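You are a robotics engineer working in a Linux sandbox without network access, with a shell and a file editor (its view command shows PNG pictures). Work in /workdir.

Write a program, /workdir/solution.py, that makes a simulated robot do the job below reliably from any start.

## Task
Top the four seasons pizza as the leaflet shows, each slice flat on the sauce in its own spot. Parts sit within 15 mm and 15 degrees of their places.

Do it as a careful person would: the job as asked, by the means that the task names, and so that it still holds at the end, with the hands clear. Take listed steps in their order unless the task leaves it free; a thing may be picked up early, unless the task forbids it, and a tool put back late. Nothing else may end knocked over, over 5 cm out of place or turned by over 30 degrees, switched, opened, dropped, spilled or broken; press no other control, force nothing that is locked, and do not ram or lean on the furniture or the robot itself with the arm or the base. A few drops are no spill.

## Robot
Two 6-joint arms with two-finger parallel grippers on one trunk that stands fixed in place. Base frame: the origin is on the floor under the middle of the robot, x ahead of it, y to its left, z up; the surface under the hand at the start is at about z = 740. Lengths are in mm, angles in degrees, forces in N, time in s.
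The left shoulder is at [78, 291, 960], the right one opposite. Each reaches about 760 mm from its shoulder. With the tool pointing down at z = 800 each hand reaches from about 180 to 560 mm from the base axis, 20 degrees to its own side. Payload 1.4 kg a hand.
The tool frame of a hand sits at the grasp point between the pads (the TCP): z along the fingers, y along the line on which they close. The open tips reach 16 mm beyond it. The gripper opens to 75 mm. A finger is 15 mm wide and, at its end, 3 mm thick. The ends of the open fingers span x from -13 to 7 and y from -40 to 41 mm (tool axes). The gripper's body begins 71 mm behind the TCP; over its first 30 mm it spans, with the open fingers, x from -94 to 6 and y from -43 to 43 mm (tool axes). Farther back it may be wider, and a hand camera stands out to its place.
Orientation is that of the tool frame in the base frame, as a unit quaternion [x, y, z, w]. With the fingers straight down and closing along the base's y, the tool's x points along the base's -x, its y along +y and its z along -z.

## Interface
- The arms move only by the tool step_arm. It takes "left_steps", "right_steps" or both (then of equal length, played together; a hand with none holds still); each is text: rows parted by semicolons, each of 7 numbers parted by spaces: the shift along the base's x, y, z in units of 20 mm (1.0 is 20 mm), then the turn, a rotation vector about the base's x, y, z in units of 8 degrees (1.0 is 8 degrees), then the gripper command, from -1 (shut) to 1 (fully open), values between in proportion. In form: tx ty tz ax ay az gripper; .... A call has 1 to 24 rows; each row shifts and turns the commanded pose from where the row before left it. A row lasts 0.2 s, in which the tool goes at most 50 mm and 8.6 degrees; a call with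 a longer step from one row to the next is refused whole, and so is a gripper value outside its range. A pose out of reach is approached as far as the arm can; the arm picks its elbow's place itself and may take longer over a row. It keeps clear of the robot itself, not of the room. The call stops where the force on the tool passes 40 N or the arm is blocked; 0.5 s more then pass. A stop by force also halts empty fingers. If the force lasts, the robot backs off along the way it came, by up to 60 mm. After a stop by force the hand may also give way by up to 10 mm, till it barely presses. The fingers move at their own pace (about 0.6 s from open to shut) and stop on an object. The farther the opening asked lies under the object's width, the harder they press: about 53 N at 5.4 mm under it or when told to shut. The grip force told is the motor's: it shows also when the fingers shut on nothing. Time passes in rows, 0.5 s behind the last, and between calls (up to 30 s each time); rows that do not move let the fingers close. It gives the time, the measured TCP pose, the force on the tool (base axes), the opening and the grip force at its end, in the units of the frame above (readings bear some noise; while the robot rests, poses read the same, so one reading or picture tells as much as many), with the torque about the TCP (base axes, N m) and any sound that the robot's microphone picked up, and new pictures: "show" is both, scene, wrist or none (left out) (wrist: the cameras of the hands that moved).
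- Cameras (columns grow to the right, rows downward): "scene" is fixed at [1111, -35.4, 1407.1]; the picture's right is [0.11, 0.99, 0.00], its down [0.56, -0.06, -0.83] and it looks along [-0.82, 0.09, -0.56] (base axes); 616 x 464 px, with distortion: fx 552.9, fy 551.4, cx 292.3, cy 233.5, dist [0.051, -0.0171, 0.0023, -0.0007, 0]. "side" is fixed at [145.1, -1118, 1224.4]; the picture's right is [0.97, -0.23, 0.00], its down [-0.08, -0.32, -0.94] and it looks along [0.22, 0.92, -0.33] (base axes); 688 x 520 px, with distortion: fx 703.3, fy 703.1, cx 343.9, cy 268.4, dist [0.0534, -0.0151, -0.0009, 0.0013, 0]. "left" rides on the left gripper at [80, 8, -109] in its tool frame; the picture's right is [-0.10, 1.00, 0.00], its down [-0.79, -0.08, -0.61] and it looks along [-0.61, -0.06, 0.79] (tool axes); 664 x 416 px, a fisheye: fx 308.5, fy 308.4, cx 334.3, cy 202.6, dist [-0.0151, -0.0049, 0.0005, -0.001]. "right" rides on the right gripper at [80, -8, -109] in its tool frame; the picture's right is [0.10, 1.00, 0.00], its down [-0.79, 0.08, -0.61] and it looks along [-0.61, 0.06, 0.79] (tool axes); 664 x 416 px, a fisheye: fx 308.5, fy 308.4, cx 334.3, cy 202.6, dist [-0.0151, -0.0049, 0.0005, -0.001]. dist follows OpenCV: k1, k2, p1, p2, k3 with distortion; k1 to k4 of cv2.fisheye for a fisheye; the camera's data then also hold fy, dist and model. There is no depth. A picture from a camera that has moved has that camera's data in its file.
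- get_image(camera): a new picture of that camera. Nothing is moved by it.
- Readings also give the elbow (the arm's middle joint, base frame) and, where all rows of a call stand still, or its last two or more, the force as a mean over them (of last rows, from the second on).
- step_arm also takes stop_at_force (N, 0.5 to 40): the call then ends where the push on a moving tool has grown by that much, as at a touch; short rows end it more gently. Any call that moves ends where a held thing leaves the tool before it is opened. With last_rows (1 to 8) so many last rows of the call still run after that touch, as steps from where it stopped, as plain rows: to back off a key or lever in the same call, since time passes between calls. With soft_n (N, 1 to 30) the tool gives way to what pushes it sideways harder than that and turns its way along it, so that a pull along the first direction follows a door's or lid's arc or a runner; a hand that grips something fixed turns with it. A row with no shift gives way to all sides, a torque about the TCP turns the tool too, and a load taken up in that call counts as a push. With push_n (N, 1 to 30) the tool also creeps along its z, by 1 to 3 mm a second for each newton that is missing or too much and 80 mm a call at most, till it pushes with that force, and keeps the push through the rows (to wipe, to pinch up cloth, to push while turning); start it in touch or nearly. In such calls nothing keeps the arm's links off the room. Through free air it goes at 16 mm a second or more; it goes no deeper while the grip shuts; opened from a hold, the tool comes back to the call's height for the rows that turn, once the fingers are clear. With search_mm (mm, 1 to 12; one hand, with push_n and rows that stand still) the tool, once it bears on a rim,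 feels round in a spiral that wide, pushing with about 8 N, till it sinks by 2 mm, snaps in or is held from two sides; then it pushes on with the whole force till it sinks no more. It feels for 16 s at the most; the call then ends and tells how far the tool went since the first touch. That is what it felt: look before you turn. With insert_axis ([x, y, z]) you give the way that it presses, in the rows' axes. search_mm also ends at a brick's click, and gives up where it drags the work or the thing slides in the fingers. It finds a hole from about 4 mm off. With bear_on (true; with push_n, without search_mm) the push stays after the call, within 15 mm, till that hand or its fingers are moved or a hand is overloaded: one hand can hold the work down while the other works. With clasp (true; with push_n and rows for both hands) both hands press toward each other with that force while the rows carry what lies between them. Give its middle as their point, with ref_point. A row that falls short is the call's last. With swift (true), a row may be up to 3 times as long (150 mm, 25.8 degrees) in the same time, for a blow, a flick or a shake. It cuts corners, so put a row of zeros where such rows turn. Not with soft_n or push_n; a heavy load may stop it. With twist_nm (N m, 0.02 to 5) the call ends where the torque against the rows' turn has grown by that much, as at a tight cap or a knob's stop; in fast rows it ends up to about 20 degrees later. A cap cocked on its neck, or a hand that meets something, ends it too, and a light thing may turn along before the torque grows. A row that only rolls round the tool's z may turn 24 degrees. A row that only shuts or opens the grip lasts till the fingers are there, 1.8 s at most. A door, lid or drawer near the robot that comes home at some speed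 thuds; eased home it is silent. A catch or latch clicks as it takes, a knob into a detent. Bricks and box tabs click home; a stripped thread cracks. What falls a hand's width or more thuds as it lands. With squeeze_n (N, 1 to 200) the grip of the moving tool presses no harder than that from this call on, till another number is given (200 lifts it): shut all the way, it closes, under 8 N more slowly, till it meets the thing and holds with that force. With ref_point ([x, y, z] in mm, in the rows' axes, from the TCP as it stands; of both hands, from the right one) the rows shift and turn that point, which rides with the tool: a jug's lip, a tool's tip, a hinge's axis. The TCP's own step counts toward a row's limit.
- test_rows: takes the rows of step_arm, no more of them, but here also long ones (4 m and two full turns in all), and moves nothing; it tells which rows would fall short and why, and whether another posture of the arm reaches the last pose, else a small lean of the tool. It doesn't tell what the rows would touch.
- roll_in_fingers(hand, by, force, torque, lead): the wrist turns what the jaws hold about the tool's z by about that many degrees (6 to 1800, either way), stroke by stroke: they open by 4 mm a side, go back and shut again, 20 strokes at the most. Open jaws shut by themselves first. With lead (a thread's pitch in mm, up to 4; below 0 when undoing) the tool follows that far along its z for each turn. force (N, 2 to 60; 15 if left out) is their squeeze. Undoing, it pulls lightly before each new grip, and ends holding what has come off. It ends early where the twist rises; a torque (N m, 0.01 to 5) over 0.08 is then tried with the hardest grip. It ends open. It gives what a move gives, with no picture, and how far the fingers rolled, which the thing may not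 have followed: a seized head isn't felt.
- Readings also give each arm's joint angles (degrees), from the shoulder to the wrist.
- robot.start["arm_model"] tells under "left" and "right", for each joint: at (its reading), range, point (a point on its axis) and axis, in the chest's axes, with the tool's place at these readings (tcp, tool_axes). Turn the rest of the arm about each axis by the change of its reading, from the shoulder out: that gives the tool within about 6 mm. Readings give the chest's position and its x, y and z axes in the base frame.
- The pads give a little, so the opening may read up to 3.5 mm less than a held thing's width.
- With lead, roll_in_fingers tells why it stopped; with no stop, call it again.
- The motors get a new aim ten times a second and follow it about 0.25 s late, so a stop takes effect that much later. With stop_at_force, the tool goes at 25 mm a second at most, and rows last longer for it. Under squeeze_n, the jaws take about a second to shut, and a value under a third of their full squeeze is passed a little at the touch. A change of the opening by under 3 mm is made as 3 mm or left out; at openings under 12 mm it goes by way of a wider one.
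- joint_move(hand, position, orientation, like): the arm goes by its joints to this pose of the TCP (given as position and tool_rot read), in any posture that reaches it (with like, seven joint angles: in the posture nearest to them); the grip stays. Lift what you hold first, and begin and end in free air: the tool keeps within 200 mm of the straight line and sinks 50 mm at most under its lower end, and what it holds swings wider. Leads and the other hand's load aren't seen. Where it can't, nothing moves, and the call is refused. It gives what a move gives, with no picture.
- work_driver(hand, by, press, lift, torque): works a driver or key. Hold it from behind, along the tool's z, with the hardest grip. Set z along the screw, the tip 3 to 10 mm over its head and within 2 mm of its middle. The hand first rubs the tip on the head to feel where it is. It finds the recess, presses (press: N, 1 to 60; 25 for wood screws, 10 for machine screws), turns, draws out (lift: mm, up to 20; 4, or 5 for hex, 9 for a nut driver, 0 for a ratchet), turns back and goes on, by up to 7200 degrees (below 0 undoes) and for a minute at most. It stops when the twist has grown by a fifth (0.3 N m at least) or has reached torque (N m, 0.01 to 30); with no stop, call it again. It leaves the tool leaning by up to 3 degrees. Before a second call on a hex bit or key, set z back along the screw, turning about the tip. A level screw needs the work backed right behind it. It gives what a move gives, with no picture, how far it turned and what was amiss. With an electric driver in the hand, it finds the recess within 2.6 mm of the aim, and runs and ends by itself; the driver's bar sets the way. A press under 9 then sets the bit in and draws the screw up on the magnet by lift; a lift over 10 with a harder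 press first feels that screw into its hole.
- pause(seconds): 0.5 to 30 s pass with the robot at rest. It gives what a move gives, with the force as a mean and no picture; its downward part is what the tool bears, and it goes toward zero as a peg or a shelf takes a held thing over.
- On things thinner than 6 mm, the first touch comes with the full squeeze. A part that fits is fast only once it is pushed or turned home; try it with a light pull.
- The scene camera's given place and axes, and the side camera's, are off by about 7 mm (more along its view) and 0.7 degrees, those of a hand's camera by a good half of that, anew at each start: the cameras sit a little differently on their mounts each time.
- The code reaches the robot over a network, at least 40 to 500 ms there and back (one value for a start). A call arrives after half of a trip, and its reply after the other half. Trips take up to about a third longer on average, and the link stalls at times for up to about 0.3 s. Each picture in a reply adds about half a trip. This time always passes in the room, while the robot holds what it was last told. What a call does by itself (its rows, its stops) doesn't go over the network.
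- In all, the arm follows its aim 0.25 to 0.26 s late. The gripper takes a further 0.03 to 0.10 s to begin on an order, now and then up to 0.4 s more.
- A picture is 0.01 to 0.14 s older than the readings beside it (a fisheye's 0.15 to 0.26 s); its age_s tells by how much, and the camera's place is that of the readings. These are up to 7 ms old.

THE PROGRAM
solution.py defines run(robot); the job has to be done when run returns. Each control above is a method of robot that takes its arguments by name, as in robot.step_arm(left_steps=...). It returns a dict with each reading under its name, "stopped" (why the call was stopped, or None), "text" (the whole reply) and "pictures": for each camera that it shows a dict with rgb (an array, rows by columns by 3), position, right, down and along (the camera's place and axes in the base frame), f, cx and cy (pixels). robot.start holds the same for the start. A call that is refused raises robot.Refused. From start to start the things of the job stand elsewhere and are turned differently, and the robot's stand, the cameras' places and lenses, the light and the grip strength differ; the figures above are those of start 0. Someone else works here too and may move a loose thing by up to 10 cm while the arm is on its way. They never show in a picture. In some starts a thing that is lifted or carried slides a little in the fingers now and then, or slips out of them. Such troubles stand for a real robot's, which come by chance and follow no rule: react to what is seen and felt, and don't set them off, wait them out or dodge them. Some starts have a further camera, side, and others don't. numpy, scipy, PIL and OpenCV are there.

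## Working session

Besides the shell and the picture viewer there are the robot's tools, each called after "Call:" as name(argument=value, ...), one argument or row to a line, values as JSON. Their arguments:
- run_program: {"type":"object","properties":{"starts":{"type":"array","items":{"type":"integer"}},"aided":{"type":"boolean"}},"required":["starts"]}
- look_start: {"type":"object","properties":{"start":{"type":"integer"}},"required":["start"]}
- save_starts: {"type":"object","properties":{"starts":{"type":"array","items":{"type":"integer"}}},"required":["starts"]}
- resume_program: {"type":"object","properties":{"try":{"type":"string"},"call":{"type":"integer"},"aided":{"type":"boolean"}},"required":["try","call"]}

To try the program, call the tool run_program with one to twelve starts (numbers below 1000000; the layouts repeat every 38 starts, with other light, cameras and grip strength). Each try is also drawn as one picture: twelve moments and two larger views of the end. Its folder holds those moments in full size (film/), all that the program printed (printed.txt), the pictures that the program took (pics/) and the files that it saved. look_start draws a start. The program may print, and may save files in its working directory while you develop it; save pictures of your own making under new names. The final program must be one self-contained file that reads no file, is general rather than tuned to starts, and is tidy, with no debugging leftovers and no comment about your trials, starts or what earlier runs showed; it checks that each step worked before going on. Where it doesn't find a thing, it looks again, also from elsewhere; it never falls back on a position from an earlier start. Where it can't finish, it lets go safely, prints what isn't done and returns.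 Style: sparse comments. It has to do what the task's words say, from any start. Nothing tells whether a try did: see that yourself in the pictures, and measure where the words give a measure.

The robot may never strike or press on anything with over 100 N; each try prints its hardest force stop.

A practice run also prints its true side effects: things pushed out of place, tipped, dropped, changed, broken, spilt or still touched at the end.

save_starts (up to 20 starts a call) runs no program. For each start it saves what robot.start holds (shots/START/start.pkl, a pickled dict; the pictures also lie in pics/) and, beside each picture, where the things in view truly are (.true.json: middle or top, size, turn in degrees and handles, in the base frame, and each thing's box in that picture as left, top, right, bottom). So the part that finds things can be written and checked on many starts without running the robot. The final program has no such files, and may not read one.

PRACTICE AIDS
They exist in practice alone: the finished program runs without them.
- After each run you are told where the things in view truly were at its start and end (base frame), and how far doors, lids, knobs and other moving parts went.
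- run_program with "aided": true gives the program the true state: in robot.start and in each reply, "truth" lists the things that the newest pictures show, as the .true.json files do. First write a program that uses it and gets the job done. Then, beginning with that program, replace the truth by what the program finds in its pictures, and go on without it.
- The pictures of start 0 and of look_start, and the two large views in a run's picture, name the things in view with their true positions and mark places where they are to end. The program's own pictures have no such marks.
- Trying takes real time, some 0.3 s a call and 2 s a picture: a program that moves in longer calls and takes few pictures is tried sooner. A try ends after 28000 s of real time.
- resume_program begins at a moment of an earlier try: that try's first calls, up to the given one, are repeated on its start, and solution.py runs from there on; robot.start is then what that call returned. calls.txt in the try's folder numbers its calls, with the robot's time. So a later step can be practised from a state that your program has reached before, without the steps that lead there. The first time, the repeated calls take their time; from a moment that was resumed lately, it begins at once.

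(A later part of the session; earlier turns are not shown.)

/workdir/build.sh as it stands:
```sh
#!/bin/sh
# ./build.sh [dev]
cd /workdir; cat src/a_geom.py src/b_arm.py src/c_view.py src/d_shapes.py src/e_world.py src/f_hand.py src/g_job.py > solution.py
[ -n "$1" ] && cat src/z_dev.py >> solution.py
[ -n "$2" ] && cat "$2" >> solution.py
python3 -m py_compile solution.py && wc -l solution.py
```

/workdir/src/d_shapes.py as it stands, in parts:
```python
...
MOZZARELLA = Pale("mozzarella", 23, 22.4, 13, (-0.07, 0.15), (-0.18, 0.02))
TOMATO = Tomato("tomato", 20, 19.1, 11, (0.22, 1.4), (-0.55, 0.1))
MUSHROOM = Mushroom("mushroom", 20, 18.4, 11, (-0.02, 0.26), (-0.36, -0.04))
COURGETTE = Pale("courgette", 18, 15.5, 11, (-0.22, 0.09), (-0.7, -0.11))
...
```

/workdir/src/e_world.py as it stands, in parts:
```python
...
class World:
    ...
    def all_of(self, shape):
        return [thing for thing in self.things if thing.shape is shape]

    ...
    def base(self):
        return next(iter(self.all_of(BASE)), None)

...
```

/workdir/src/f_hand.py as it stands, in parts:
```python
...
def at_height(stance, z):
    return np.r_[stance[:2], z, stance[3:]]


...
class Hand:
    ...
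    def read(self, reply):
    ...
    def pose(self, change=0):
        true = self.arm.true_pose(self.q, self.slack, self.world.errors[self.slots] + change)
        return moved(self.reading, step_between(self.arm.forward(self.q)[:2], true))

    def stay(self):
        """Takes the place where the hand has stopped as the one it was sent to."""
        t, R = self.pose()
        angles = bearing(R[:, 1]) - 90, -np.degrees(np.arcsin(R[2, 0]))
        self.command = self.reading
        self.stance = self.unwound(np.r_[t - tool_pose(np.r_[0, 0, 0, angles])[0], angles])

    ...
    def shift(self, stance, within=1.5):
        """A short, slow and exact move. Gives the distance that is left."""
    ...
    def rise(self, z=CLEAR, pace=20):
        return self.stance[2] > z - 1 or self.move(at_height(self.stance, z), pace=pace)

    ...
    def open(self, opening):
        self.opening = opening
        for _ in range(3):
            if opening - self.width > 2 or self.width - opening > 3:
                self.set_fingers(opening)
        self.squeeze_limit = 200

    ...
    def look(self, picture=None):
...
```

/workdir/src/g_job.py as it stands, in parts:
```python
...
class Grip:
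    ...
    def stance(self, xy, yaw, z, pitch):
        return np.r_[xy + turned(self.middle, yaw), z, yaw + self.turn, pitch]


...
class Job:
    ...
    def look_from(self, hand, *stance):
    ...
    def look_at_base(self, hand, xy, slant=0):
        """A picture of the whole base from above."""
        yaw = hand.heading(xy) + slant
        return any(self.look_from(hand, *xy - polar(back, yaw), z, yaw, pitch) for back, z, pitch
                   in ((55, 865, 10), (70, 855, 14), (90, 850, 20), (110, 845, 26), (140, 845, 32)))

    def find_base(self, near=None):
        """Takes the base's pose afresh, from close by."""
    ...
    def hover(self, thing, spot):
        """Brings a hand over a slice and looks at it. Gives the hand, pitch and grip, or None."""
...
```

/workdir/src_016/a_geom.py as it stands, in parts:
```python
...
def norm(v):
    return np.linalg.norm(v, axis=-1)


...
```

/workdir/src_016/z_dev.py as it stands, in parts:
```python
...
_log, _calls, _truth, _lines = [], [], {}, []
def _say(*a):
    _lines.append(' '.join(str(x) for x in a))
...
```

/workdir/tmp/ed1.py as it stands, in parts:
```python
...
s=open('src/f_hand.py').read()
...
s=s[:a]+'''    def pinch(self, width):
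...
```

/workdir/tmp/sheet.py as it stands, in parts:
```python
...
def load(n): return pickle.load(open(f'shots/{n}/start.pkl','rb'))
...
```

View /workdir/runs/019_start4/film.png

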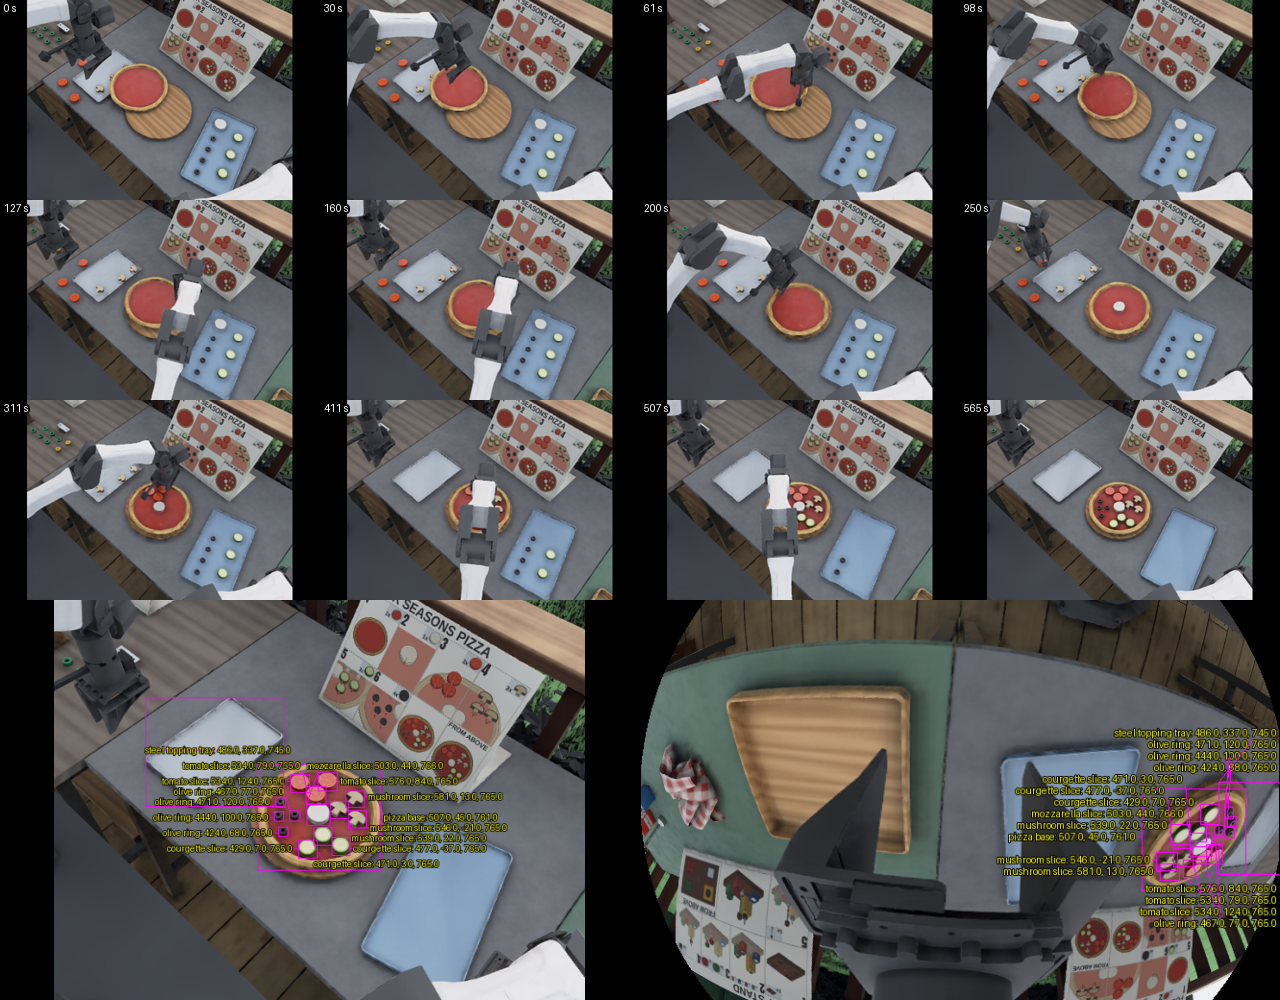

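```bash
cd /workdir && cat tmp/tr.py; python3 - <<'EOF'
import pickle,numpy as np
L=pickle.load(open('/workdir/runs/019_start0/log.pkl','rb'))
for rng,xy in (((124,133),(467,288)),((146,152),(387,297)),((161,168),(308,306))):
    for i in range(*rng):
        n,kw,r=L[i]
        T=[t for t in r.get('truth',[]) if 'mush' in t['name'] and np.hypot(t['centre'][0]-xy[0],t['centre'][1]-xy[1])<30]
        print(i,n,r.get('time'),r.get('left_width'),r.get('left_finger_force'),r.get('left_position'),r.get('left_contact_force'),[{k:v for k,v in t.items() if k not in('name','box','handles')} for t in T])
print(L[128][2]['text'])
EOF
```

```text
import sys,pickle,numpy as np
L=pickle.load(open(f'runs/{sys.argv[1]}/log.pkl','rb'))
name=sys.argv[2]
for i in range(int(sys.argv[3]),int(sys.argv[4])+1):
    n,kw,r=L[i]
    print(i,n[:4],[ (np.round(t['centre'],1).tolist(),t.get('size'),t['tilt'],t['yaw']) for t in r.get('truth',[]) if name in t['name']])
124 get_image None None None None None [{'centre': [467.0, 288.0, 749.0], 'size': [40.0, 33.0, 11.0], 'yaw': -96.0, 'tilt': 0, 'foot_top_z': [744.0, 755.0]}]
125 step_arm 216.9 41.8 0.1 [464.0, 294.3, 770.7] [4.8, -0.3, -0.7] [{'centre': [467.0, 288.0, 749.0], 'size': [40.0, 33.0, 11.0], 'yaw': -96.0, 'tilt': 0, 'foot_top_z': [744.0, 755.0]}]
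126 step_arm 218.0 41.8 0.0 [463.7, 293.9, 758.5] [-0.2, -1.2, 1.8] [{'centre': [467.0, 288.0, 749.0], 'size': [40.0, 33.0, 11.0], 'yaw': -96.0, 'tilt': 0, 'foot_top_z': [744.0, 755.0]}]
127 step_arm 219.1 35.1 0.5 [463.2, 293.6, 758.5] [2.5, 0.9, 1.0] [{'centre': [466.0, 287.0, 749.0], 'size': [40.0, 33.0, 11.0], 'yaw': -96.0, 'tilt': 0, 'foot_top_z': [744.0, 755.0]}]
128 step_arm 220.7 32.9 0.0 [463.8, 293.6, 758.5] [-1.6, -0.2, 1.5] [{'centre': [466.0, 287.0, 749.0], 'size': [40.0, 33.0, 11.0], 'yaw': -96.0, 'tilt': 0, 'foot_top_z': [744.0, 755.0]}]
129 step_arm 221.7 41.8 0.2 [464.1, 293.9, 758.5] [-2.7, 0.6, 2.2] [{'centre': [466.0, 287.0, 749.0], 'size': [40.0, 33.0, 11.0], 'yaw': -96.0, 'tilt': 0, 'foot_top_z': [744.0, 755.0]}]
130 step_arm 222.6 34.8 0.0 [463.6, 293.6, 758.6] [-0.4, 0.1, 1.1] [{'centre': [466.0, 287.0, 749.0], 'size': [40.0, 33.0, 11.0], 'yaw': -96.0, 'tilt': 0, 'foot_top_z': [744.0, 755.0]}]
131 step_arm 224.0 31.8 0.0 [463.5, 293.5, 758.6] [-1.0, -0.4, 0.6] [{'centre': [466.0, 287.0, 749.0], 'size': [40.0, 33.0, 11.0], 'yaw': -96.0, 'tilt': 0, 'foot_top_z': [744.0, 755.0]}]
132 step_arm 225.0 41.1 0.0 [462.7, 293.6, 758.3] [-1.9, -0.5, 0.9] [{'centre': [466.0, 287.0, 749.0], 'size': [40.0, 33.0, 11.0], 'yaw': -96.0, 'tilt': 0, 'foot_top_z': [744.0, 755.0]}]
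146 get_image None None None None None [{'centre': [388.0, 297.0, 749.0], 'size': [40.0, 33.0, 11.0], 'yaw': -96.0, 'tilt': 0, 'foot_top_z': [744.0, 755.0]}]
147 step_arm 242.1 42.9 0.0 [384.2, 302.2, 770.2] [-0.4, -0.1, 1.2] [{'centre': [388.0, 297.0, 749.0], 'size': [40.0, 33.0, 11.0], 'yaw': -96.0, 'tilt': 0, 'foot_top_z': [744.0, 755.0]}]
148 step_arm 243.2 42.9 0.1 [383.7, 302.3, 758.3] [-1.4, 0.0, 1.7] [{'centre': [388.0, 297.0, 749.0], 'size': [40.0, 33.0, 11.0], 'yaw': -96.0, 'tilt': 0, 'foot_top_z': [744.0, 755.0]}]
149 step_arm 244.2 35.9 0.4 [383.9, 301.8, 758.4] [0.1, -0.7, 2.3] [{'centre': [387.0, 297.0, 749.0], 'size': [40.0, 33.0, 11.0], 'yaw': -96.0, 'tilt': 0, 'foot_top_z': [744.0, 755.0]}]
150 step_arm 245.1 33.3 2.1 [383.6, 301.9, 758.4] [-1.9, 0.0, 2.2] [{'centre': [386.0, 296.0, 749.0], 'size': [40.0, 33.0, 11.0], 'yaw': -96.0, 'tilt': 0, 'foot_top_z': [744.0, 755.0]}]
151 step_arm 246.8 33.3 1.6 [384.8, 302.7, 803.4] [-0.5, 0.1, -3.5] [{'centre': [387.0, 297.0, 794.0], 'size': [40.0, 33.0, 11.0], 'yaw': -96.0, 'tilt': 0, 'foot_top_z': [789.0, 800.0]}]
161 get_image None None None None None [{'centre': [308.0, 306.0, 749.0], 'size': [40.0, 33.0, 11.0], 'yaw': -96.0, 'tilt': 0, 'foot_top_z': [744.0, 755.0]}]
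162 step_arm 264.4 43.3 0.1 [304.4, 311.2, 772.1] [-0.6, 0.5, 1.4] [{'centre': [308.0, 306.0, 749.0], 'size': [40.0, 33.0, 11.0], 'yaw': -96.0, 'tilt': 0, 'foot_top_z': [744.0, 755.0]}]
163 step_arm 265.5 43.3 0.1 [304.4, 312.1, 759.5] [0.2, 1.0, 0.6] [{'centre': [308.0, 306.0, 749.0], 'size': [40.0, 33.0, 11.0], 'yaw': -96.0, 'tilt': 0, 'foot_top_z': [744.0, 755.0]}]
164 step_arm 266.4 43.3 0.0 [303.9, 310.6, 758.5] [-3.5, -0.8, 2.8] [{'centre': [308.0, 306.0, 749.0], 'size': [40.0, 33.0, 11.0], 'yaw': -96.0, 'tilt': 0, 'foot_top_z': [744.0, 755.0]}]
165 step_arm 267.4 35.1 0.0 [305.2, 310.7, 758.5] [-2.8, 0.5, 2.4] [{'centre': [308.0, 306.0, 749.0], 'size': [40.0, 33.0, 11.0], 'yaw': -96.0, 'tilt': 0, 'foot_top_z': [744.0, 755.0]}]
166 step_arm 268.5 32.6 2.8 [305.7, 310.6, 758.7] [-1.8, -1.1, 2.0] [{'centre': [309.0, 305.0, 750.0], 'size': [40.0, 33.0, 11.0], 'yaw': -96.0, 'tilt': 0, 'foot_top_z': [744.0, 755.0]}]
167 step_arm 270.3 32.6 3.4 [306.7, 310.1, 803.6] [-1.5, -0.5, -2.5] [{'centre': [309.0, 305.0, 794.0], 'size': [40.0, 33.0, 11.0], 'yaw': -96.0, 'tilt': 0, 'foot_top_z': [789.0, 800.0]}]
time: 220.7
left_position: [463.8, 293.6, 758.5]
left_tool_rot: [0.477, 0.873, -0.068, 0.08]
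left_contact_force: [-1.6, -0.2, 1.5]
left_mean force: [-1.28, -0.2, 1.44]
left_ft_torque: [0.0, 0.04, -0.02]
left_width: 32.9
left_finger_force: 0.0
left_joint angles: [1.4, 44.0, 0.0, 95.2, 36.1, 78.9, -55.5]
left_elbow: [263.1, 295.1, 1150.1]
right_position: [297.9, -411.2, 917.7]
right_tool_rot: [0.04, 0.999, 0.024, -0.01]
right_contact_force: [-0.5, 1.4, -1.1]
right_mean force: [-0.5, 0.2, 0.04]
right_ft_torque: [-0.02, -0.02, -0.03]
right_width: 51.4
right_finger_force: 0.2
right_joint angles: [-23.4, 10.5, 0.0, 107.6, 63.9, 87.8, -18.8]
right_elbow: [123.0, -327.0, 1220.0]
left joints allow a turn about the tool's z of: [60.0, -180.0]
chest position: [0.1, 0.2, 960.0]
chest axes: [[1.0, 0.0, 0.0], [0.0, 1.0, 0.0], [0.0, 0.0, 1.0]]
```

```bash
cd /workdir && cat > tmp/fd.py <<'EOF'
import pickle,sys,numpy as np
def calls(run):
    L=pickle.load(open(f'runs/{run}/log.pkl','rb')); prev=L[0][2]; lastn='start'
    for i,(n,kw,r) in enumerate(L):
        if n=='step_arm':
            out=[]
            for side in('left','right'):
                if side+'_steps' in kw:
                    rows=np.array([[float(x) for x in row.split()] for row in kw[side+'_steps'].split(';')])
                    out.append(dict(i=i,side=side,n=len(rows),still=not rows[:,:6].any(),ask=(rows[:,6]+1)*37.5,w0=prev[side+'_width'],f0=prev[side+'_finger_force'],w=r[side+'_width'],f=r[side+'_finger_force'],dt=r['time']-prev['time'],stop=bool(r['stopped']),sq=kw.get('squeeze_n'),after=lastn,both=len([k for k in kw if 'steps' in k])))
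            yield from out
            prev=r
        lastn=n
if __name__=='__main__':
  for run in sys.argv[1:]:
    print(run); s=[]
    for c in calls(run):
        if c['still'] and c['n']==1 and c['after']=='step_arm' and 1.5<c['w0']-c['ask'][-1]<3 and c['sq']==200:
            s.append('%d:%.1f/%.1f>%.1f>%.1f/%.1f t%.1f%s'%(c['i'],c['w0'],c['f0'],c['ask'][-1],c['w'],c['f'],c['dt'],'!'*c['stop']))
    print(' | '.join(s))
EOF
python3 tmp/fd.py 019_start0 019_start4; python3 - <<'EOF'
import sys; sys.path.insert(0,'/workdir/tmp')
import os; os.chdir('/workdir')
from fd import *
C=[c for c in calls('018_start0') if c['still'] and c['n']==1 and 1.5<c['w0']-c['ask'][-1]<3]
print(np.unique(np.round([c['dt'] for c in C],1),return_counts=True))
print(' | '.join('%d:%.1f/%.1f>%.1f>%.1f/%.1f t%.1f%s'%(c['i'],c['w0'],c['f0'],c['ask'][-1],c['w'],c['f'],c['dt'],'!'*c['stop']) for c in C if c['dt']>1.25 and c['f']>0.5))
EOF
```

```text
019_start0
61:47.0/0.0>44.9>44.4/1.5 t0.9 | 77:41.1/0.1>39.0>38.5/1.4 t1.3 | 92:41.4/0.0>39.3>38.5/1.3 t0.9 | 111:41.4/0.1>39.3>38.5/0.7 t1.4 | 114:40.7/0.1>38.6>38.1/1.5 t1.4 | 128:35.1/0.5>33.0>32.9/0.0 t1.6 | 131:34.8/0.0>32.7>31.8/0.0 t1.4 | 134:34.0/0.0>31.8>31.1/0.0 t0.9 | 137:32.9/0.4>30.8>30.0/0.1 t1.4 | 140:31.8/0.1>29.7>28.9/0.1 t0.9 | 150:35.9/0.4>33.8>33.3/2.1 t0.9 | 166:35.1/0.0>33.0>32.6/2.8 t1.1!
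019_start4
107:47.0/0.1>44.9>44.5/1.5 t1.4 | 124:41.0/0.0>38.9>38.4/1.8 t1.4 | 142:41.3/0.2>39.1>38.7/1.6 t1.4 | 156:41.6/0.4>39.5>38.7/1.5 t1.4 | 173:35.8/0.2>33.6>33.0/2.5 t1.4 | 188:35.8/0.1>33.6>33.3/1.6 t0.9 | 204:35.5/0.5>33.3>33.0/2.4 t1.0! | 226:37.4/0.0>35.2>34.9/2.5 t1.3 | 245:36.8/0.1>34.6>34.6/2.9 t1.5 | 259:37.4/0.7>35.2>34.9/1.9 t1.4 | 275:21.8/0.1>19.7>19.2/1.0 t0.9 | 278:21.1/0.0>18.9>18.6/1.9 t1.3 | 293:21.8/0.1>19.7>18.9/1.6 t0.9 | 308:21.8/0.0>19.7>19.2/1.0 t1.4 | 311:21.1/0.1>18.9>18.6/2.8 t0.9 | 328:21.8/0.1>19.7>18.9/1.8 t1.4
(array([0.8, 0.9, 1. , 1.1, 1.2, 1.3, 1.4, 1.5]), array([15, 26, 10, 23,  5, 27, 52,  2]))
31:41.1/0.0>39.3>38.5/1.7 t1.4 | 31:47.0/0.0>45.1>44.4/1.8 t1.4 | 33:41.4/0.1>39.6>38.5/0.6 t1.3 | 33:47.4/0.0>45.6>44.8/0.8 t1.3 | 38:40.3/0.1>38.4>37.7/2.1 t1.4 | 38:46.6/0.1>44.7>44.0/1.6 t1.4 | 47:40.3/0.1>38.4>37.7/2.2 t1.4 | 47:46.6/0.0>44.7>44.0/1.4 t1.4 | 83:37.7/0.1>35.9>34.8/1.8 t1.4 | 86:37.7/0.1>35.9>35.1/1.4 t1.3 | 97:39.6/0.0>37.8>37.0/2.8 t1.4 | 97:36.3/0.1>34.5>34.0/3.9 t1.4 | 99:40.0/0.1>38.1>37.4/2.4 t1.4 | 99:37.0/0.1>35.1>34.4/3.4 t1.4 | 105:36.6/0.1>34.8>34.4/2.9 t1.3 | 112:39.2/0.0>37.4>36.6/2.6 t1.3 | 112:36.6/0.0>34.8>34.0/2.2 t1.3 | 114:39.6/0.1>37.8>37.0/1.9 t1.3 | 148:21.5/0.0>19.7>18.9/1.8 t1.3 | 168:31.8/1.2>30.0>30.0/6.0 t1.3! | 201:39.2/0.0>37.4>36.6/1.3 t1.4 | 201:35.9/0.0>34.1>33.3/1.3 t1.4 | 206:35.1/0.0>33.3>32.9/3.5 t1.3 | 209:37.4/0.7>35.5>35.1/3.3 t1.5 | 209:35.9/0.1>34.1>33.3/2.4 t1.5 | 211:38.1/0.0>36.3>35.5/2.2 t1.4 | 211:36.3/0.0>34.5>33.7/0.8 t1.4 | 218:36.6/1.1>34.8>34.0/0.8 t1.4 | 218:34.8/0.0>33.0>32.6/3.5 t1.4 | 220:35.5/0.1>33.6>32.9/2.2 t1.4 | 222:35.9/0.0>34.1>33.3/1.7 t1.4 | 224:36.3/0.0>34.5>33.7/1.0 t1.3 | 242:35.9/0.2>34.1>33.3/1.5 t1.4 | 245:36.3/0.1>34.5>33.7/1.2 t1.4 | 248:35.5/0.1>33.6>32.9/2.3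 t1.4 | 253:35.9/0.1>34.1>33.3/1.1 t1.4 | 259:35.5/0.1>33.6>32.9/2.4 t1.4 | 262:35.9/0.0>34.1>33.3/1.7 t1.3 | 265:36.3/0.0>34.5>33.7/1.0 t1.3 | 268:35.5/0.0>33.6>32.9/1.7 t1.3 | 273:35.9/0.1>34.1>33.3/2.2 t1.4 | 276:36.3/0.1>34.5>33.7/1.1 t1.4 | 278:36.6/0.1>34.8>33.7/1.0 t1.4 | 280:36.6/0.1>34.8>34.0/0.7 t1.4 | 297:35.1/0.0>33.3>32.6/3.0 t1.4 | 312:34.8/0.0>33.0>32.2/3.1 t1.3 | 325:34.8/0.0>31.9>32.2/2.3 t1.3!
```

```bash
cd /workdir && sed -n '1,/def _crust/p' tmp/exp_grip.py | tail -42 | cut -c1-200; grep "^RES" runs/017_start0/trace.txt | cut -c1-900
```

```text
    L, R = job.hands
    job.look_at_base(R, w.base.xy); job.look_at_base(L, w.base.xy)
    job.look_from(L, 400, 320, 860, 0, 8); job.look_from(R, 400, -260, 860, 0, 8); job.look_from(R, 480, -240, 850, 0, 14)
    job.use = lambda hand: hand
    job.look_from(L, 280, 360, 870, 0, 0)
    done = []
    pairs = [(TOMATO, MOZZARELLA, 'slow'), (TOMATO, COURGETTE, 'fast'), (MUSHROOM, OLIVE, 'slow'), (TOMATO, COURGETTE, 'slow'), (MUSHROOM, OLIVE, 'fast'), (MUSHROOM, COURGETTE, 'sq')]
    for a, b, mode in pairs:
        hands, Ws, sts = [], [], []
        for hand, shape in ((L, a), (R, b)):
            c = [t for t in w.all_of(shape) if all(norm(t.xy - d) > 20 for d in done)]
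            if not c: continue
            thing = max(c, key=lambda t: t.xy[0]); done.append(thing.xy.copy())
            job.nearest_hands = lambda xy: [hand]
            plan = job.hover(thing, next(s for s in job.spots if s.shape is shape))
            if not plan: continue
            _, pitch, grip = plan
            st = grip.stance(thing.xy, thing.yaw, thing.floor + 2.5, pitch)
            hand.open(grip.width + 9); hand.shift(at_height(st, thing.pose[0][2] + 4), 2); hand.shift(st)
            hands.append(hand); Ws.append(grip.width); sts.append(st)
        _say('PAIR', a.name, b.name, mode, Ws)
        if not hands: continue
        G = lambda offs, sq=200: _both(robot, hands, Ws, offs, sq)
        def gentle(d, n):
            G([16]); G([9 - d]); G([6 - d, 3 - d]); G([-d])
            for _ in range(n - 1): G([3 - d]); G([-d])
        gentle(1.5, 1)
        for h, st in zip(hands, sts):
            h.move(at_height(st, st[2] + 15), pace=15)
            _say('  LIFT', h.width, h.squeeze, [(t['name'][:3], t['centre'][2]) for t in _log[-1][2]['truth'] if norm(np.array(t['centre'][:2]) - st[:2]) < 25])
            h.shift(st)
        if mode == 'slow':
            gentle(1.5, 4); gentle(2.5, 5); gentle(3.5, 4)
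        elif mode == 'fast':
            for d in (1.5, 2.5):
                for _ in range(6): G([9 - d]); G([-d])
        else:
            for _ in range(6): G([6]); G([-3], 1)
        gentle(1.5, 1); G([9])
        for h in hands: h.rise(); h.look()

def _crust(robot, job):
```

```bash
cd /workdir && python3 - <<'EOF'
import sys; sys.path.insert(0,'/workdir/tmp')
from fd import *
for run in ('017_start0',):
  C=[c for c in calls(run) if c['still'] and c['both']==2]
  for side in ('left','right'):
    print(side); s=[]
    for c in C:
        if c['side']!=side or c['i']>135: continue
        if c['w0']-c['ask'][-1]>1.5 and c['n']==1 and (c['f']>.4 or c['w0']-c['ask'][-1]<4):
            s.append('%d:%.1f/%.1f>%.1f>%.1f/%.1f t%.1f%s'%(c['i'],c['w0'],c['f0'],c['ask'][-1],c['w'],c['f'],c['dt'],'!'*c['stop']))
    print(' | '.join(s))
EOF
```

```text
left
33:41.4/0.1>38.5>38.9/0.0 t1.4 | 43:41.8/0.1>38.5>38.9/0.0 t1.3 | 45:41.8/0.0>38.5>38.9/0.1 t1.4 | 47:41.8/0.1>38.5>38.9/0.0 t1.4 | 49:41.8/0.0>38.5>38.9/0.0 t1.4 | 53:40.3/0.0>37.5>37.4/0.0 t1.4 | 55:40.3/0.0>37.5>37.4/0.1 t0.9 | 57:40.3/0.0>37.5>37.4/0.1 t1.3 | 59:40.3/0.0>37.5>37.4/0.1 t1.4 | 61:40.3/0.1>37.5>37.4/0.0 t1.4 | 65:39.6/0.1>36.5>36.6/0.1 t0.9 | 67:39.6/0.0>36.5>36.6/0.0 t1.3 | 69:39.6/0.0>36.5>36.6/0.1 t1.4 | 71:39.6/0.0>36.5>36.6/0.1 t1.4 | 75:41.1/0.1>38.5>38.1/0.3 t1.4 | 92:41.1/0.2>38.5>38.5/0.9 t1.4 | 99:47.4/0.0>38.5>38.5/0.8 t1.0 | 125:41.1/0.0>38.5>38.1/0.1 t1.3
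right
33:47.7/0.0>44.5>42.9/4.3 t1.4 | 43:47.7/0.1>44.5>43.3/4.3 t1.3 | 45:47.4/0.0>44.5>44.4/1.4 t1.4 | 47:47.4/0.1>44.5>44.0/0.1 t1.4 | 49:47.0/0.1>44.5>44.0/0.1 t1.4 | 53:46.2/0.1>43.5>43.3/0.1 t1.4 | 55:46.2/0.0>43.5>43.3/0.1 t0.9 | 57:46.2/0.1>43.5>43.3/0.0 t1.3 | 59:46.2/0.1>43.5>43.3/0.0 t1.4 | 61:46.2/0.0>43.5>43.3/0.0 t1.4 | 65:45.9/0.0>42.5>42.9/0.2 t0.9 | 67:45.9/0.0>42.5>42.9/0.0 t1.3 | 69:45.9/0.1>42.5>42.9/0.0 t1.4 | 71:45.9/0.0>42.5>42.9/0.1 t1.4 | 75:47.4/0.0>44.5>44.4/0.0 t1.4 | 90:52.2/0.0>43.5>43.3/0.7 t1.1 | 92:37.7/0.5>34.5>34.8/0.0 t1.4 | 107:43.7/0.1>34.5>34.8/0.5 t1.1 | 119:42.9/0.1>33.5>33.7/0.5 t1.0 | 123:51.8/0.1>43.5>43.7/0.5 t1.1 | 125:37.7/0.0>34.5>34.8/0.2 t1.3
```

```bash
cd /workdir && python3 - <<'EOF'
import sys,glob,os; sys.path.insert(0,'/workdir/tmp')
from fd import *
from collections import Counter
runs=[os.path.basename(d) for d in sorted(glob.glob('runs/01[4-9]_*'))]
A=[]
for run in runs:
    try: A+=[dict(c,run=run) for c in calls(run) if c['still'] and c['n']==1 and c['sq'] in (200,None)]
    except Exception as e: print(run,e)
def show(tag,C):
    print(tag,len(C)); print('   moved',sorted(Counter(round(c['w']-c['w0'],1) for c in C).items())); print('   w-ask',sorted(Counter(round((c['w']-c['ask'][-1])*2)/2 for c in C).items())); print('   dt',sorted(Counter(round(c['dt'],1) for c in C if c['after']=='step_arm').items()))
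show('small close free',[c for c in A if 1.8<c['w0']-c['ask'][-1]<2.4 and c['f']<.4 and c['f0']<.4])
show('small close into contact',[c for c in A if 1.8<c['w0']-c['ask'][-1]<2.4 and c['f']>=.4 and c['f0']<.4])
show('small open',[c for c in A if 1.8<c['ask'][-1]-c['w0']<2.5])
show('big close free',[c for c in A if c['w0']-c['ask'][-1]>6 and c['f']<.4 and c['ask'][-1]>5])
show('big close contact',[c for c in A if c['w0']-c['ask'][-1]>6 and c['f']>=.4 and c['ask'][-1]>5])
show('big open',[c for c in A if c['ask'][-1]-c['w0']>6])
for c in A:
    if c['dt']>1.55 and c['after']=='step_arm' and c['ask'][-1]>5: print(c['run'],c['i'],c['side'],'%.1f/%.1f>%.1f>%.1f/%.1f t%.1f'%(c['w0'],c['f0'],c['ask'][-1],c['w'],c['f'],c['dt']),c['stop'])
EOF
```

```text
014_start0 [Errno 2] No such file or directory: 'runs/014_start0/log.pkl'
small close free 65
   moved [(-3.0, 10), (-2.9, 10), (-1.8, 1), (-1.5, 1), (-1.1, 1), (0.0, 42)]
   w-ask [(-1.0, 19), (-0.5, 1), (0.0, 1), (0.5, 1), (1.0, 1), (2.0, 42)]
   dt [(0.8, 7), (0.9, 20), (1.0, 1), (1.1, 3), (1.3, 11), (1.4, 23)]
small close into contact 93
   moved [(-3.0, 1), (-2.9, 8), (-2.8, 1), (-2.6, 59), (-2.5, 11), (-2.3, 5), (-2.2, 8)]
   w-ask [(-1.0, 45), (-0.5, 47), (0.0, 1)]
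   dt [(0.8, 6), (0.9, 13), (1.0, 5), (1.1, 12), (1.2, 2), (1.3, 17), (1.4, 36), (1.5, 2)]
small open 46
   moved [(0.0, 1), (2.3, 1), (2.9, 16), (3.0, 23), (3.2, 1), (3.4, 4)]
   w-ask [(-2.0, 1), (0.5, 18), (1.0, 26), (1.5, 1)]
   dt [(0.8, 1), (0.9, 4), (1.1, 1), (1.3, 6), (1.4, 24), (1.5, 6), (1.6, 4)]
big close free 175
   moved [(-18.3, 1), (-17.0, 4), (-16.0, 3), (-11.1, 1), (-10.0, 7), (-9.9, 1), (-9.7, 1), (-9.6, 1), (-9.3, 5), (-9.2, 10), (-9.0, 1), (-8.9, 30), (-8.8, 6), (-8.2, 7), (-8.1, 4), (-8.0, 5), (-7.8, 9), (-7.7, 3), (-7.4, 1), (-7.1, 18), (-7.0, 45), (-6.7, 2), (-6.6, 4), (-6.3, 1), (-6.0, 2), (-5.9, 3)]
   w-ask [(-0.5, 29), (0.0, 101), (0.5, 45)]
   dt [(0.8, 7), (0.9, 15), (1.0, 48), (1.1, 85), (1.2, 6), (1.3, 7), (1.5, 2), (1.7, 2), (1.8, 2), (5.7, 1)]
big close contact 40
   moved [(-17.0, 1), (-16.7, 1), (-16.0, 1), (-11.8, 1), (-10.0, 6), (-9.9, 2), (-9.6, 3), (-9.2, 1), (-8.9, 6), (-8.5, 2), (-8.1, 1), (-8.0, 2), (-7.8, 1), (-7.1, 3), (-7.0, 4), (-6.7, 2), (-6.6, 3)]
   w-ask [(-1.5, 1), (-1.0, 3), (-0.5, 6), (0.0, 19), (0.5, 11)]
   dt [(0.8, 2), (0.9, 4), (1.0, 8), (1.1, 18), (1.2, 4), (1.3, 2), (1.7, 1), (5.7, 1)]
big open 306
   moved [(5.9, 10), (6.0, 4), (6.1, 2), (6.3, 1), (6.6, 4), (6.7, 5), (6.8, 1), (6.9, 3), (7.0, 22), (7.1, 6), (7.7, 6), (7.8, 6), (7.9, 2), (8.0, 17), (8.1, 3), (8.2, 5), (8.3, 1), (8.8, 11), (8.9, 49), (9.0, 10), (9.2, 17), (9.3, 5), (9.6, 1), (9.9, 1), (10.0, 24), (10.4, 1), (11.0, 3), (11.1, 7), (11.2, 2), (11.8, 1), (11.9, 3), (12.0, 3), (12.3, 1), (13.0, 3), (13.9, 3), (14.0, 1), (14.1, 1), (14.8, 1), (15.7, 3), (15.9, 3), (16.0, 2), (16.1, 1), (16.4, 1), (16.6, 1), (16.9, 5), (17.0, 11), (17.1, 1), (17.3, 1), (17.7, 3), (17.8, 2), (17.9, 2), (18.0, 1), (18.1, 4), (18.2, 4), (18.9, 5), (19.2, 2), (19.3, 1), (20.0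, 2), (20.4, 1), (25.0, 4)]
   w-ask [(-0.5, 79), (0.0, 164), (0.5, 63)]
   dt [(0.9, 13), (1.0, 66), (1.1, 145), (1.2, 14), (1.3, 57), (1.4, 2), (1.5, 5), (1.6, 1), (1.7, 2), (1.8, 1)]
016_start4 167 left 48.6/0.1>39.0>39.0/1.4 t1.7 True
017_start0 101 left 47.7/0.1>38.5>38.5/0.1 t1.7 False
017_start0 101 right 43.7/0.0>34.5>34.8/0.1 t1.7 False
017_start0 301 left 40.3/0.1>31.6>31.4/0.1 t1.8 False
017_start0 301 right 25.2/0.1>16.1>16.3/0.0 t1.8 False
018_start0 109 left 45.9/0.1>38.6>38.9/0.7 t5.7 False
018_start0 109 right 43.3/0.1>36.2>36.3/0.0 t5.7 False
018_start0 157 left 30.0/6.3>32.7>32.9/0.0 t1.6 False
018_start0 157 right 18.1/3.1>20.8>21.1/0.1 t1.6 False
018_start5 110 left 45.8/0.1>48.0>48.8/0.0 t1.6 False
018_start5 110 right 42.1/0.2>44.0>45.1/0.0 t1.6 False
018_start5 147 left 25.9/4.1>40.1>39.8/0.1 t1.7 False
018_start5 147 right 0.0/0.1>24.6>25.0/0.0 t1.7 False
018_start5 250 left 40.1/0.0>42.1>43.1/0.2 t1.6 False
018_start5 291 left 39.7/0.0>42.1>42.6/0.1 t1.6 False
019_start0 128 left 35.1/0.5>33.0>32.9/0.0 t1.6 False
019_start4 235 right 34.9/2.2>41.4>41.9/0.1 t1.8 False
019_start4 267 right 34.9/1.9>41.4>41.0/0.1 t1.6 False
```

```bash
cd /workdir && python3 - <<'EOF'
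import sys,glob,os; sys.path.insert(0,'/workdir/tmp')
from fd import *
f=lambda c:'%d:%.1f/%.1f>%s>%.1f/%.1f t%.1f%s'%(c['i'],c['w0'],c['f0'],np.round(c['ask'],1).tolist() if c['n']<4 else '%.1fx%d'%(c['ask'][-1],c['n']),c['w'],c['f'],c['dt'],'!'*c['stop']+'m'*(not c['still']))
for run in ('018_start0','019_start0'):
  C=list(calls(run))
  for c in C:
    if c['still'] and c['n']==1 and 1.8<c['w0']-c['ask'][-1]<2.4 and c['f']<.4 and -2.4<c['w']-c['w0']<-.5:
        print(run,c['side'],' | '.join(f(d) for d in C if d['side']==c['side'] and c['i']-3<=d['i']<=c['i']+3))
print()
for run,side,a,b in (('017_start0','left',88,104),('017_start0','right',88,104),('017_start0','left',29,36),('016_start4','left',164,172)):
    print(run,side,' | '.join(f(d) for d in calls(run) if d['side']==side and a<=d['i']<=b))
EOF
```

```text
018_start0 left 167:38.5/0.0>[31.9]>31.8/1.2 t1.1 | 168:31.8/1.2>[30.0]>30.0/6.0 t1.3! | 169:30.0/6.0>[31.9]>32.9/0.2 t1.3 | 170:32.9/0.2>[31.1]>31.1/0.0 t1.4 | 171:31.1/0.0>[31.1]>31.1/0.1 t0.9 | 172:31.1/0.1>[29.2]>28.1/0.1 t1.4 | 173:28.1/0.1>[30.3]>31.1/0.0 t1.3
018_start0 right 277:10.7/0.0>[12.8]>13.7/0.0 t1.3 | 278:13.7/0.0>[11.8]>10.7/0.1 t1.4 | 279:10.7/0.1>[12.0]>10.7/0.1 t1.4 | 280:10.7/0.1>[8.8]>9.2/0.1 t1.4 | 281:9.2/0.1>[11.2]>11.5/0.0 t1.4 | 282:11.5/0.0>[9.6]>10.4/0.0 t1.1 | 283:10.4/0.0>[10.4]>10.4/0.0 t0.9
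018_start0 right 279:10.7/0.1>[12.0]>10.7/0.1 t1.4 | 280:10.7/0.1>[8.8]>9.2/0.1 t1.4 | 281:9.2/0.1>[11.2]>11.5/0.0 t1.4 | 282:11.5/0.0>[9.6]>10.4/0.0 t1.1 | 283:10.4/0.0>[10.4]>10.4/0.0 t0.9 | 284:10.4/0.0>[26.6]>26.3/0.0 t1.0
019_start0 left 125:41.8/0.0>43.1x4>41.8/0.1 t2.1m | 126:41.8/0.1>[43.1, 43.1]>41.8/0.0 t1.1m | 127:41.8/0.0>[35.4]>35.1/0.5 t1.1 | 128:35.1/0.5>[33.0]>32.9/0.0 t1.6 | 129:32.9/0.0>[41.5]>41.8/0.2 t1.0 | 130:41.8/0.2>[34.5]>34.8/0.0 t0.9 | 131:34.8/0.0>[32.7]>31.8/0.0 t1.4

017_start0 left 89:49.2/0.1>[56.0]>56.2/0.1 t1.0 | 90:56.2/0.1>[47.5]>47.0/0.0 t1.1 | 91:47.0/0.0>[44.5, 41.5]>41.1/0.2 t1.1 | 92:41.1/0.2>[38.5]>38.5/0.9 t1.4 | 93:38.5/0.9>38.5x4>38.5/0.0 t1.4m | 94:38.5/0.0>38.5x4>38.5/0.6 t1.5m | 98:38.5/1.7>[47.5]>47.4/0.0 t1.1 | 99:47.4/0.0>[38.5]>38.5/0.8 t1.0 | 100:38.5/0.8>[47.5]>47.7/0.1 t1.1 | 101:47.7/0.1>[38.5]>38.5/0.1 t1.7 | 102:38.5/0.1>[47.5]>47.4/0.0 t1.1 | 103:47.4/0.0>[38.5]>38.5/0.0 t1.1 | 104:38.5/0.0>[47.5]>47.4/0.1 t1.1
017_start0 right 88:45.5/0.1>[45.0, 45.0]>45.5/0.0 t1.1m | 89:45.5/0.0>[52.0]>52.2/0.0 t1.0 | 90:52.2/0.0>[43.5]>43.3/0.7 t1.1 | 91:43.3/0.7>[40.5, 37.5]>37.7/0.5 t1.1 | 92:37.7/0.5>[34.5]>34.8/0.0 t1.4 | 95:34.8/0.0>34.5x4>34.8/0.1 t1.5m | 96:34.8/0.1>34.5x4>34.8/0.0 t1.4m | 97:34.8/0.0>[34.5]>34.8/0.0 t0.9m | 98:34.8/0.0>[43.5]>43.7/0.0 t1.1 | 99:43.7/0.0>[34.5]>34.8/0.4 t1.0 | 100:34.8/0.4>[43.5]>43.7/0.0 t1.1 | 101:43.7/0.0>[34.5]>34.8/0.1 t1.7 | 102:34.8/0.1>[43.5]>43.7/0.0 t1.1 | 103:43.7/0.0>[34.5]>34.8/0.0 t1.1 | 104:34.8/0.0>[43.5]>43.7/0.1 t1.1
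017_start0 left 30:48.8/0.0>[56.0]>55.9/0.1 t1.1 | 31:55.9/0.1>[47.5]>47.7/0.1 t1.1 | 32:47.7/0.1>[44.5, 41.5]>41.4/0.1 t1.0 | 33:41.4/0.1>[38.5]>38.9/0.0 t1.4 | 34:38.9/0.0>38.5x4>38.9/0.1 t1.4m | 35:38.9/0.1>38.5x4>38.9/0.1 t1.5m | 36:38.9/0.1>[38.5]>38.9/0.2 t0.9m
016_start4 left 164:48.6/0.2>49.0x4>48.6/0.0 t1.8m | 165:48.6/0.0>[49.0, 49.0]>48.6/0.0 t1.2m | 166:48.6/0.0>[49.0]>48.6/0.1 t0.8m | 167:48.6/0.1>[39.0]>39.0/1.4 t1.7! | 168:39.0/1.4>[46.5, 38.0]>38.4/2.2 t1.5 | 169:38.4/2.2>38.0x19>38.4/2.1 t4.5m | 171:38.4/2.1>[38.0]>38.4/1.9 t1.3m | 172:38.4/1.9>[38.0]>38.4/1.8 t0.9m
```

```bash
cd /workdir
cat > tmp/exp_grip3.py <<'EOF'


_SQ = {}
def _both(robot, hands, f, tag=None, wiggle=False):
    kw = {}
    for h in hands:
        g = f(h)
        kw[h.side + '_steps'] = ';'.join('0 0 %.3f 0 0 0 %.4f' % (wiggle * 0.005 * (-1) ** k, o / 37.5 - 1) for k, o in enumerate(g))
        h.opening = g[-1]; h.w0, h.f0 = h.width, h.squeeze
    t0 = next(r['time'] for _, _, r in _log[::-1] if 'time' in r)
    r = robot.step_arm(**kw, **_SQ)
    for h in hands:
        h.read(r)
        if r['stopped']: h.stay()
        if tag:
            dent = h.squeeze < .35 and h.width < h.W - 1.2
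            h.notes.append('%s%.1f%s>%.1f/%.1f%s%s%s' % (tag, h.w0 - h.W, '/%.1f' % h.f0 if h.f0 > .25 else '', h.width - h.W, h.squeeze, '!' if r['stopped'] and h.side in r['stopped'] else '', ' t%.1f' % (r['time'] - t0) if r['time'] - t0 > 1.55 else '', ' DENT' * dent))
            h.dented |= dent

class _NoSq:
    def __init__(s, r): s.r = r
    def __getattr__(s, n): return getattr(s.r, n)
    def step_arm(s, squeeze_n=None, **kw): return s.r.step_arm(**kw, **_SQ)

def _slices(robot, job):
    w = job.world
    L, R = job.hands
    job.look_at_base(R, w.base.xy)
    job.use = lambda hand: hand
    job.look_from(R, 400, -260, 860, 0, 8); job.look_from(L, 400, 320, 860, 0, 8); job.look_from(R, 480, -240, 850, 0, 14); job.look_from(L, 280, 360, 870, 0, 0)
    done = []
    pairs = [(MUSHROOM, COURGETTE), (TOMATO, MOZZARELLA), (MUSHROOM, COURGETTE), (TOMATO, COURGETTE)]
    for n, (a, b) in enumerate(pairs):
        hands = []
        for hand, shape in ((L, a), (R, b)):
            c = [t for t in w.all_of(shape) if all(norm(t.xy - d) > 20 for d in done)]
            if not c: continue
            thing = max(c, key=lambda t: t.xy[0]); done.append(thing.xy.copy())
            job.nearest_hands = lambda xy: [hand]
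            plan = job.hover(thing, next(s for s in job.spots if s.shape is shape))
            if not plan: continue
            _, pitch, grip = plan
            st = grip.stance(thing.xy, thing.yaw, thing.floor + 2.5, pitch)
            hand.open(grip.width + 9); hand.shift(at_height(st, thing.pose[0][2] + 4), 2); hand.shift(st)
            hands.append(hand); hand.W = grip.width - .5 * (shape in (TOMATO, MOZZARELLA)); hand.notes = [shape.name, 'W%.1f' % hand.W, str(len(_log))]; hand.dented = False
        every = list(hands)
        def G(f, *a, **k):
            live = [h for h in hands if not h.dented]
            if live: _both(robot, live, f, *a, **k)
        def series(near, close, count):
            G(lambda h: [h.W + near + 7]); G(lambda h: [h.W + near])
            for k in range(count):
                close()
                if k < count - 1: G(lambda h: [h.width + 2.2])
        pulse = lambda: G(lambda h: [h.width - 2.2, h.width - 1.3], 'p', True)
        still = lambda: G(lambda h: [h.width - 2.15], 's')
        for near in (1.2, .8, .4, .4, -.2, -.2): series(near, pulse, 3)
        for h in hands: h.notes.append('\n   ')
        for near in (.6, .2, -.2, .2, -.2): series(near, still, 2)
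        for h in hands: h.notes.append('\n   ')
        for near in (.2, -.2, -.4):
            series(near, lambda: G(lambda h: [h.width - 1.0] * 4, 'k', True), 1)
            still()
        for h in every: h.dented = False
        G(lambda h: [h.W + 8])
        for h in every: _say('RES', ' '.join(h.notes)); h.rise(); h.look()

def _exp(robot):
    robot = _NoSq(robot)
    job = Job(robot)
    job.find_base()
    if norm(job.world.base.xy - [372, 37]) > 25: _SQ['squeeze_n'] = 200
    _slices(robot, job)
_run = _exp
EOF
./build.sh dev tmp/exp_grip3.py
```

```text
1727 solution.py
```

Call:
run_program(
  starts=[0,5],
  aided=true,
)

```text
start 0: the program ran to its end; ended at 50 s after 28 calls; force stops 0; side effects: topping tray a is still touched; topping tray b is still touched; top mushroom2 is still touched; top courgette2 is still touched; picture: runs/020_start0/film.png
truly, at the start (base frame, mm): pizza base middle [367.0, 39.0, 761.0], turned -46.0 degrees; mozzarella slice middle [512.0, -208.0, 750.0], turned -84.0 degrees; tomato slice middle [356.0, 400.0, 749.0], turned 167.0 degrees; tomato slice middle [471.0, 380.0, 749.0], turned 60.0 degrees; tomato slice middle [225.0, 417.0, 745.0], turned -84.0 degrees; mushroom slice middle [308.0, 306.0, 749.0], turned -96.0 degrees; mushroom slice middle [387.0, 297.0, 749.0], turned -96.0 degrees; mushroom slice middle [467.0, 288.0, 749.0], turned -96.0 degrees; courgette slice middle [342.0, -307.0, 749.0], turned -84.0 degrees; courgette slice middle [422.0, -298.0, 749.0], turned -84.0 degrees; courgette slice middle [501.0, -289.0, 749.0], turned -84.0 degrees; olive ring middle [294.0, -231.0, 749.0], turned -84.0 degrees; olive ring middle [343.0, -226.0, 749.0], turned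 -84.0 degrees; olive ring middle [393.0, -220.0, 749.0], turned -84.0 degrees; olive ring middle [443.0, -215.0, 749.0], turned -84.0 degrees; round pizza board middle [433.0, 51.0, 746.0], turned -102.0 degrees
truly, at the end (base frame, mm): pizza base middle [367.0, 39.0, 761.0], turned -46.0 degrees; mozzarella slice middle [512.0, -207.0, 750.0], turned -84.0 degrees; tomato slice middle [356.0, 400.0, 749.0], turned 167.0 degrees; tomato slice middle [471.0, 380.0, 749.0], turned 60.0 degrees; tomato slice middle [225.0, 417.0, 745.0], turned -84.0 degrees; mushroom slice middle [308.0, 306.0, 749.0], turned -96.0 degrees; mushroom slice middle [388.0, 297.0, 749.0], turned -96.0 degrees; mushroom slice middle [466.0, 287.0, 749.0], turned -96.0 degrees; courgette slice middle [342.0, -306.0, 749.0], turned -84.0 degrees; courgette slice middle [422.0, -298.0, 749.0], turned -84.0 degrees; courgette slice middle [501.0, -288.0, 750.0], turned -84.0 degrees; olive ring middle [294.0, -231.0, 749.0], turned -84.0 degrees; olive ring middle [343.0, -226.0, 749.0], turned -84.0 degrees; olive ring middle [393.0, -220.0, 749.0], turned -84.0 degrees; olive ring middle [443.0, -215.0, 749.0], turned -84.0 degrees; steel topping tray middle [392.0, 337.0, 745.0], turned -96.0 degrees
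both
    h.notes.append('%s%.1f%s>%.1f/%.1f%s%s%s' % (tag, h.w0 - h.W, '/%.1f' % h.f0 if h.f0 > .25 else '', h.width - h.W, h.squeeze, '!' if r['stopped'] and h.side in r['stopped'] else '', ' t%.1f' % (r['time'] - t0) if r['time'] - t0 > 1.55 else '', ' DENT' * dent))
                                                                                                                                                                                                                                                        ~~~~~~~~^~~~~~
TypeError: can't multiply sequence by non-int of type 'numpy.bool'

FAIL 286z-16 311z-16 282z-16 273z-16 256z-16/-50 279z-16/-50 224z-16/-50 295z-16 259z-16 267z-16 267z-16 304z-16 272z-16 239z-16 yaw -46 calls 29 pics 10 real 141

start 5: the program ran to its end; ended at 62 s after 39 calls; force stops 0; side effects: topping tray a is still touched; topping tray b is still touched; top courgette2 is still touched; picture: runs/020_start5/film.png
truly, at the start (base frame, mm): pizza base middle [433.0, -93.0, 761.0], turned -93.0 degrees; mozzarella slice middle [486.0, -305.0, 750.0], turned -88.0 degrees; tomato slice middle [385.0, 255.0, 749.0], turned 122.0 degrees; tomato slice middle [216.0, 369.0, 745.0], turned -131.0 degrees; tomato slice middle [486.0, 295.0, 749.0], turned -106.0 degrees; mushroom slice middle [314.0, 189.0, 749.0], turned -88.0 degrees; mushroom slice middle [394.0, 191.0, 749.0], turned -88.0 degrees; mushroom slice middle [474.0, 193.0, 749.0], turned -88.0 degrees; courgette slice middle [308.0, -391.0, 749.0], turned -88.0 degrees; courgette slice middle [388.0, -388.0, 749.0], turned -88.0 degrees; courgette slice middle [468.0, -386.0, 749.0], turned -88.0 degrees; olive ring middle [266.0, -312.0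, 749.0], turned -88.0 degrees; olive ring middle [316.0, -311.0, 749.0], turned -88.0 degrees; olive ring middle [366.0, -309.0, 749.0], turned -88.0 degrees; olive ring middle [416.0, -307.0, 749.0], turned -88.0 degrees; round pizza board middle [401.0, -48.0, 746.0], turned -97.0 degrees
truly, at the end (base frame, mm): pizza base middle [433.0, -93.0, 761.0], turned -93.0 degrees; mozzarella slice middle [486.0, -305.0, 750.0], turned -88.0 degrees; tomato slice middle [385.0, 255.0, 749.0], turned 122.0 degrees; tomato slice middle [216.0, 369.0, 745.0], turned -131.0 degrees; tomato slice middle [487.0, 295.0, 749.0], turned -106.0 degrees; mushroom slice middle [314.0, 189.0, 749.0], turned -88.0 degrees; mushroom slice middle [394.0, 191.0, 749.0], turned -88.0 degrees; mushroom slice middle [475.0, 193.0, 749.0], turned -88.0 degrees; courgette slice middle [308.0, -391.0, 749.0], turned -88.0 degrees; courgette slice middle [388.0, -388.0, 749.0], turned -88.0 degrees; courgette slice middle [469.0, -384.0, 750.0], turned -89.0 degrees; olive ring middle [266.0, -312.0, 749.0], turned -88.0 degrees; olive ring middle [316.0, -311.0, 749.0], turned -88.0 degrees; olive ring middle [366.0, -309.0, 749.0], turned -88.0 degrees; olive ring middle [416.0, -307.0, 749.0], turned -88.0 degrees; steel topping tray middle [393.0, 231.0, 745.0], turned -88.0 degrees
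both
    h.notes.append('%s%.1f%s>%.1f/%.1f%s%s%s' % (tag, h.w0 - h.W, '/%.1f' % h.f0 if h.f0 > .25 else '', h.width - h.W, h.squeeze, '!' if r['stopped'] and h.side in r['stopped'] else '', ' t%.1f' % (r['time'] - t0) if r['time'] - t0 > 1.55 else '', ' DENT' * dent))
                                                                                                                                                                                                                                                        ~~~~~~~~^~~~~~
TypeError: can't multiply sequence by non-int of type 'numpy.bool'

FAIL 219z-16 327z-16 289z-16 339z-16 321z-16/5 363z-16/5 328z-16/5 263z-16 222z-16 264z-16 251z-16 294z-16 279z-16 252z-16 yaw -93 calls 40 pics 12 real 195
```

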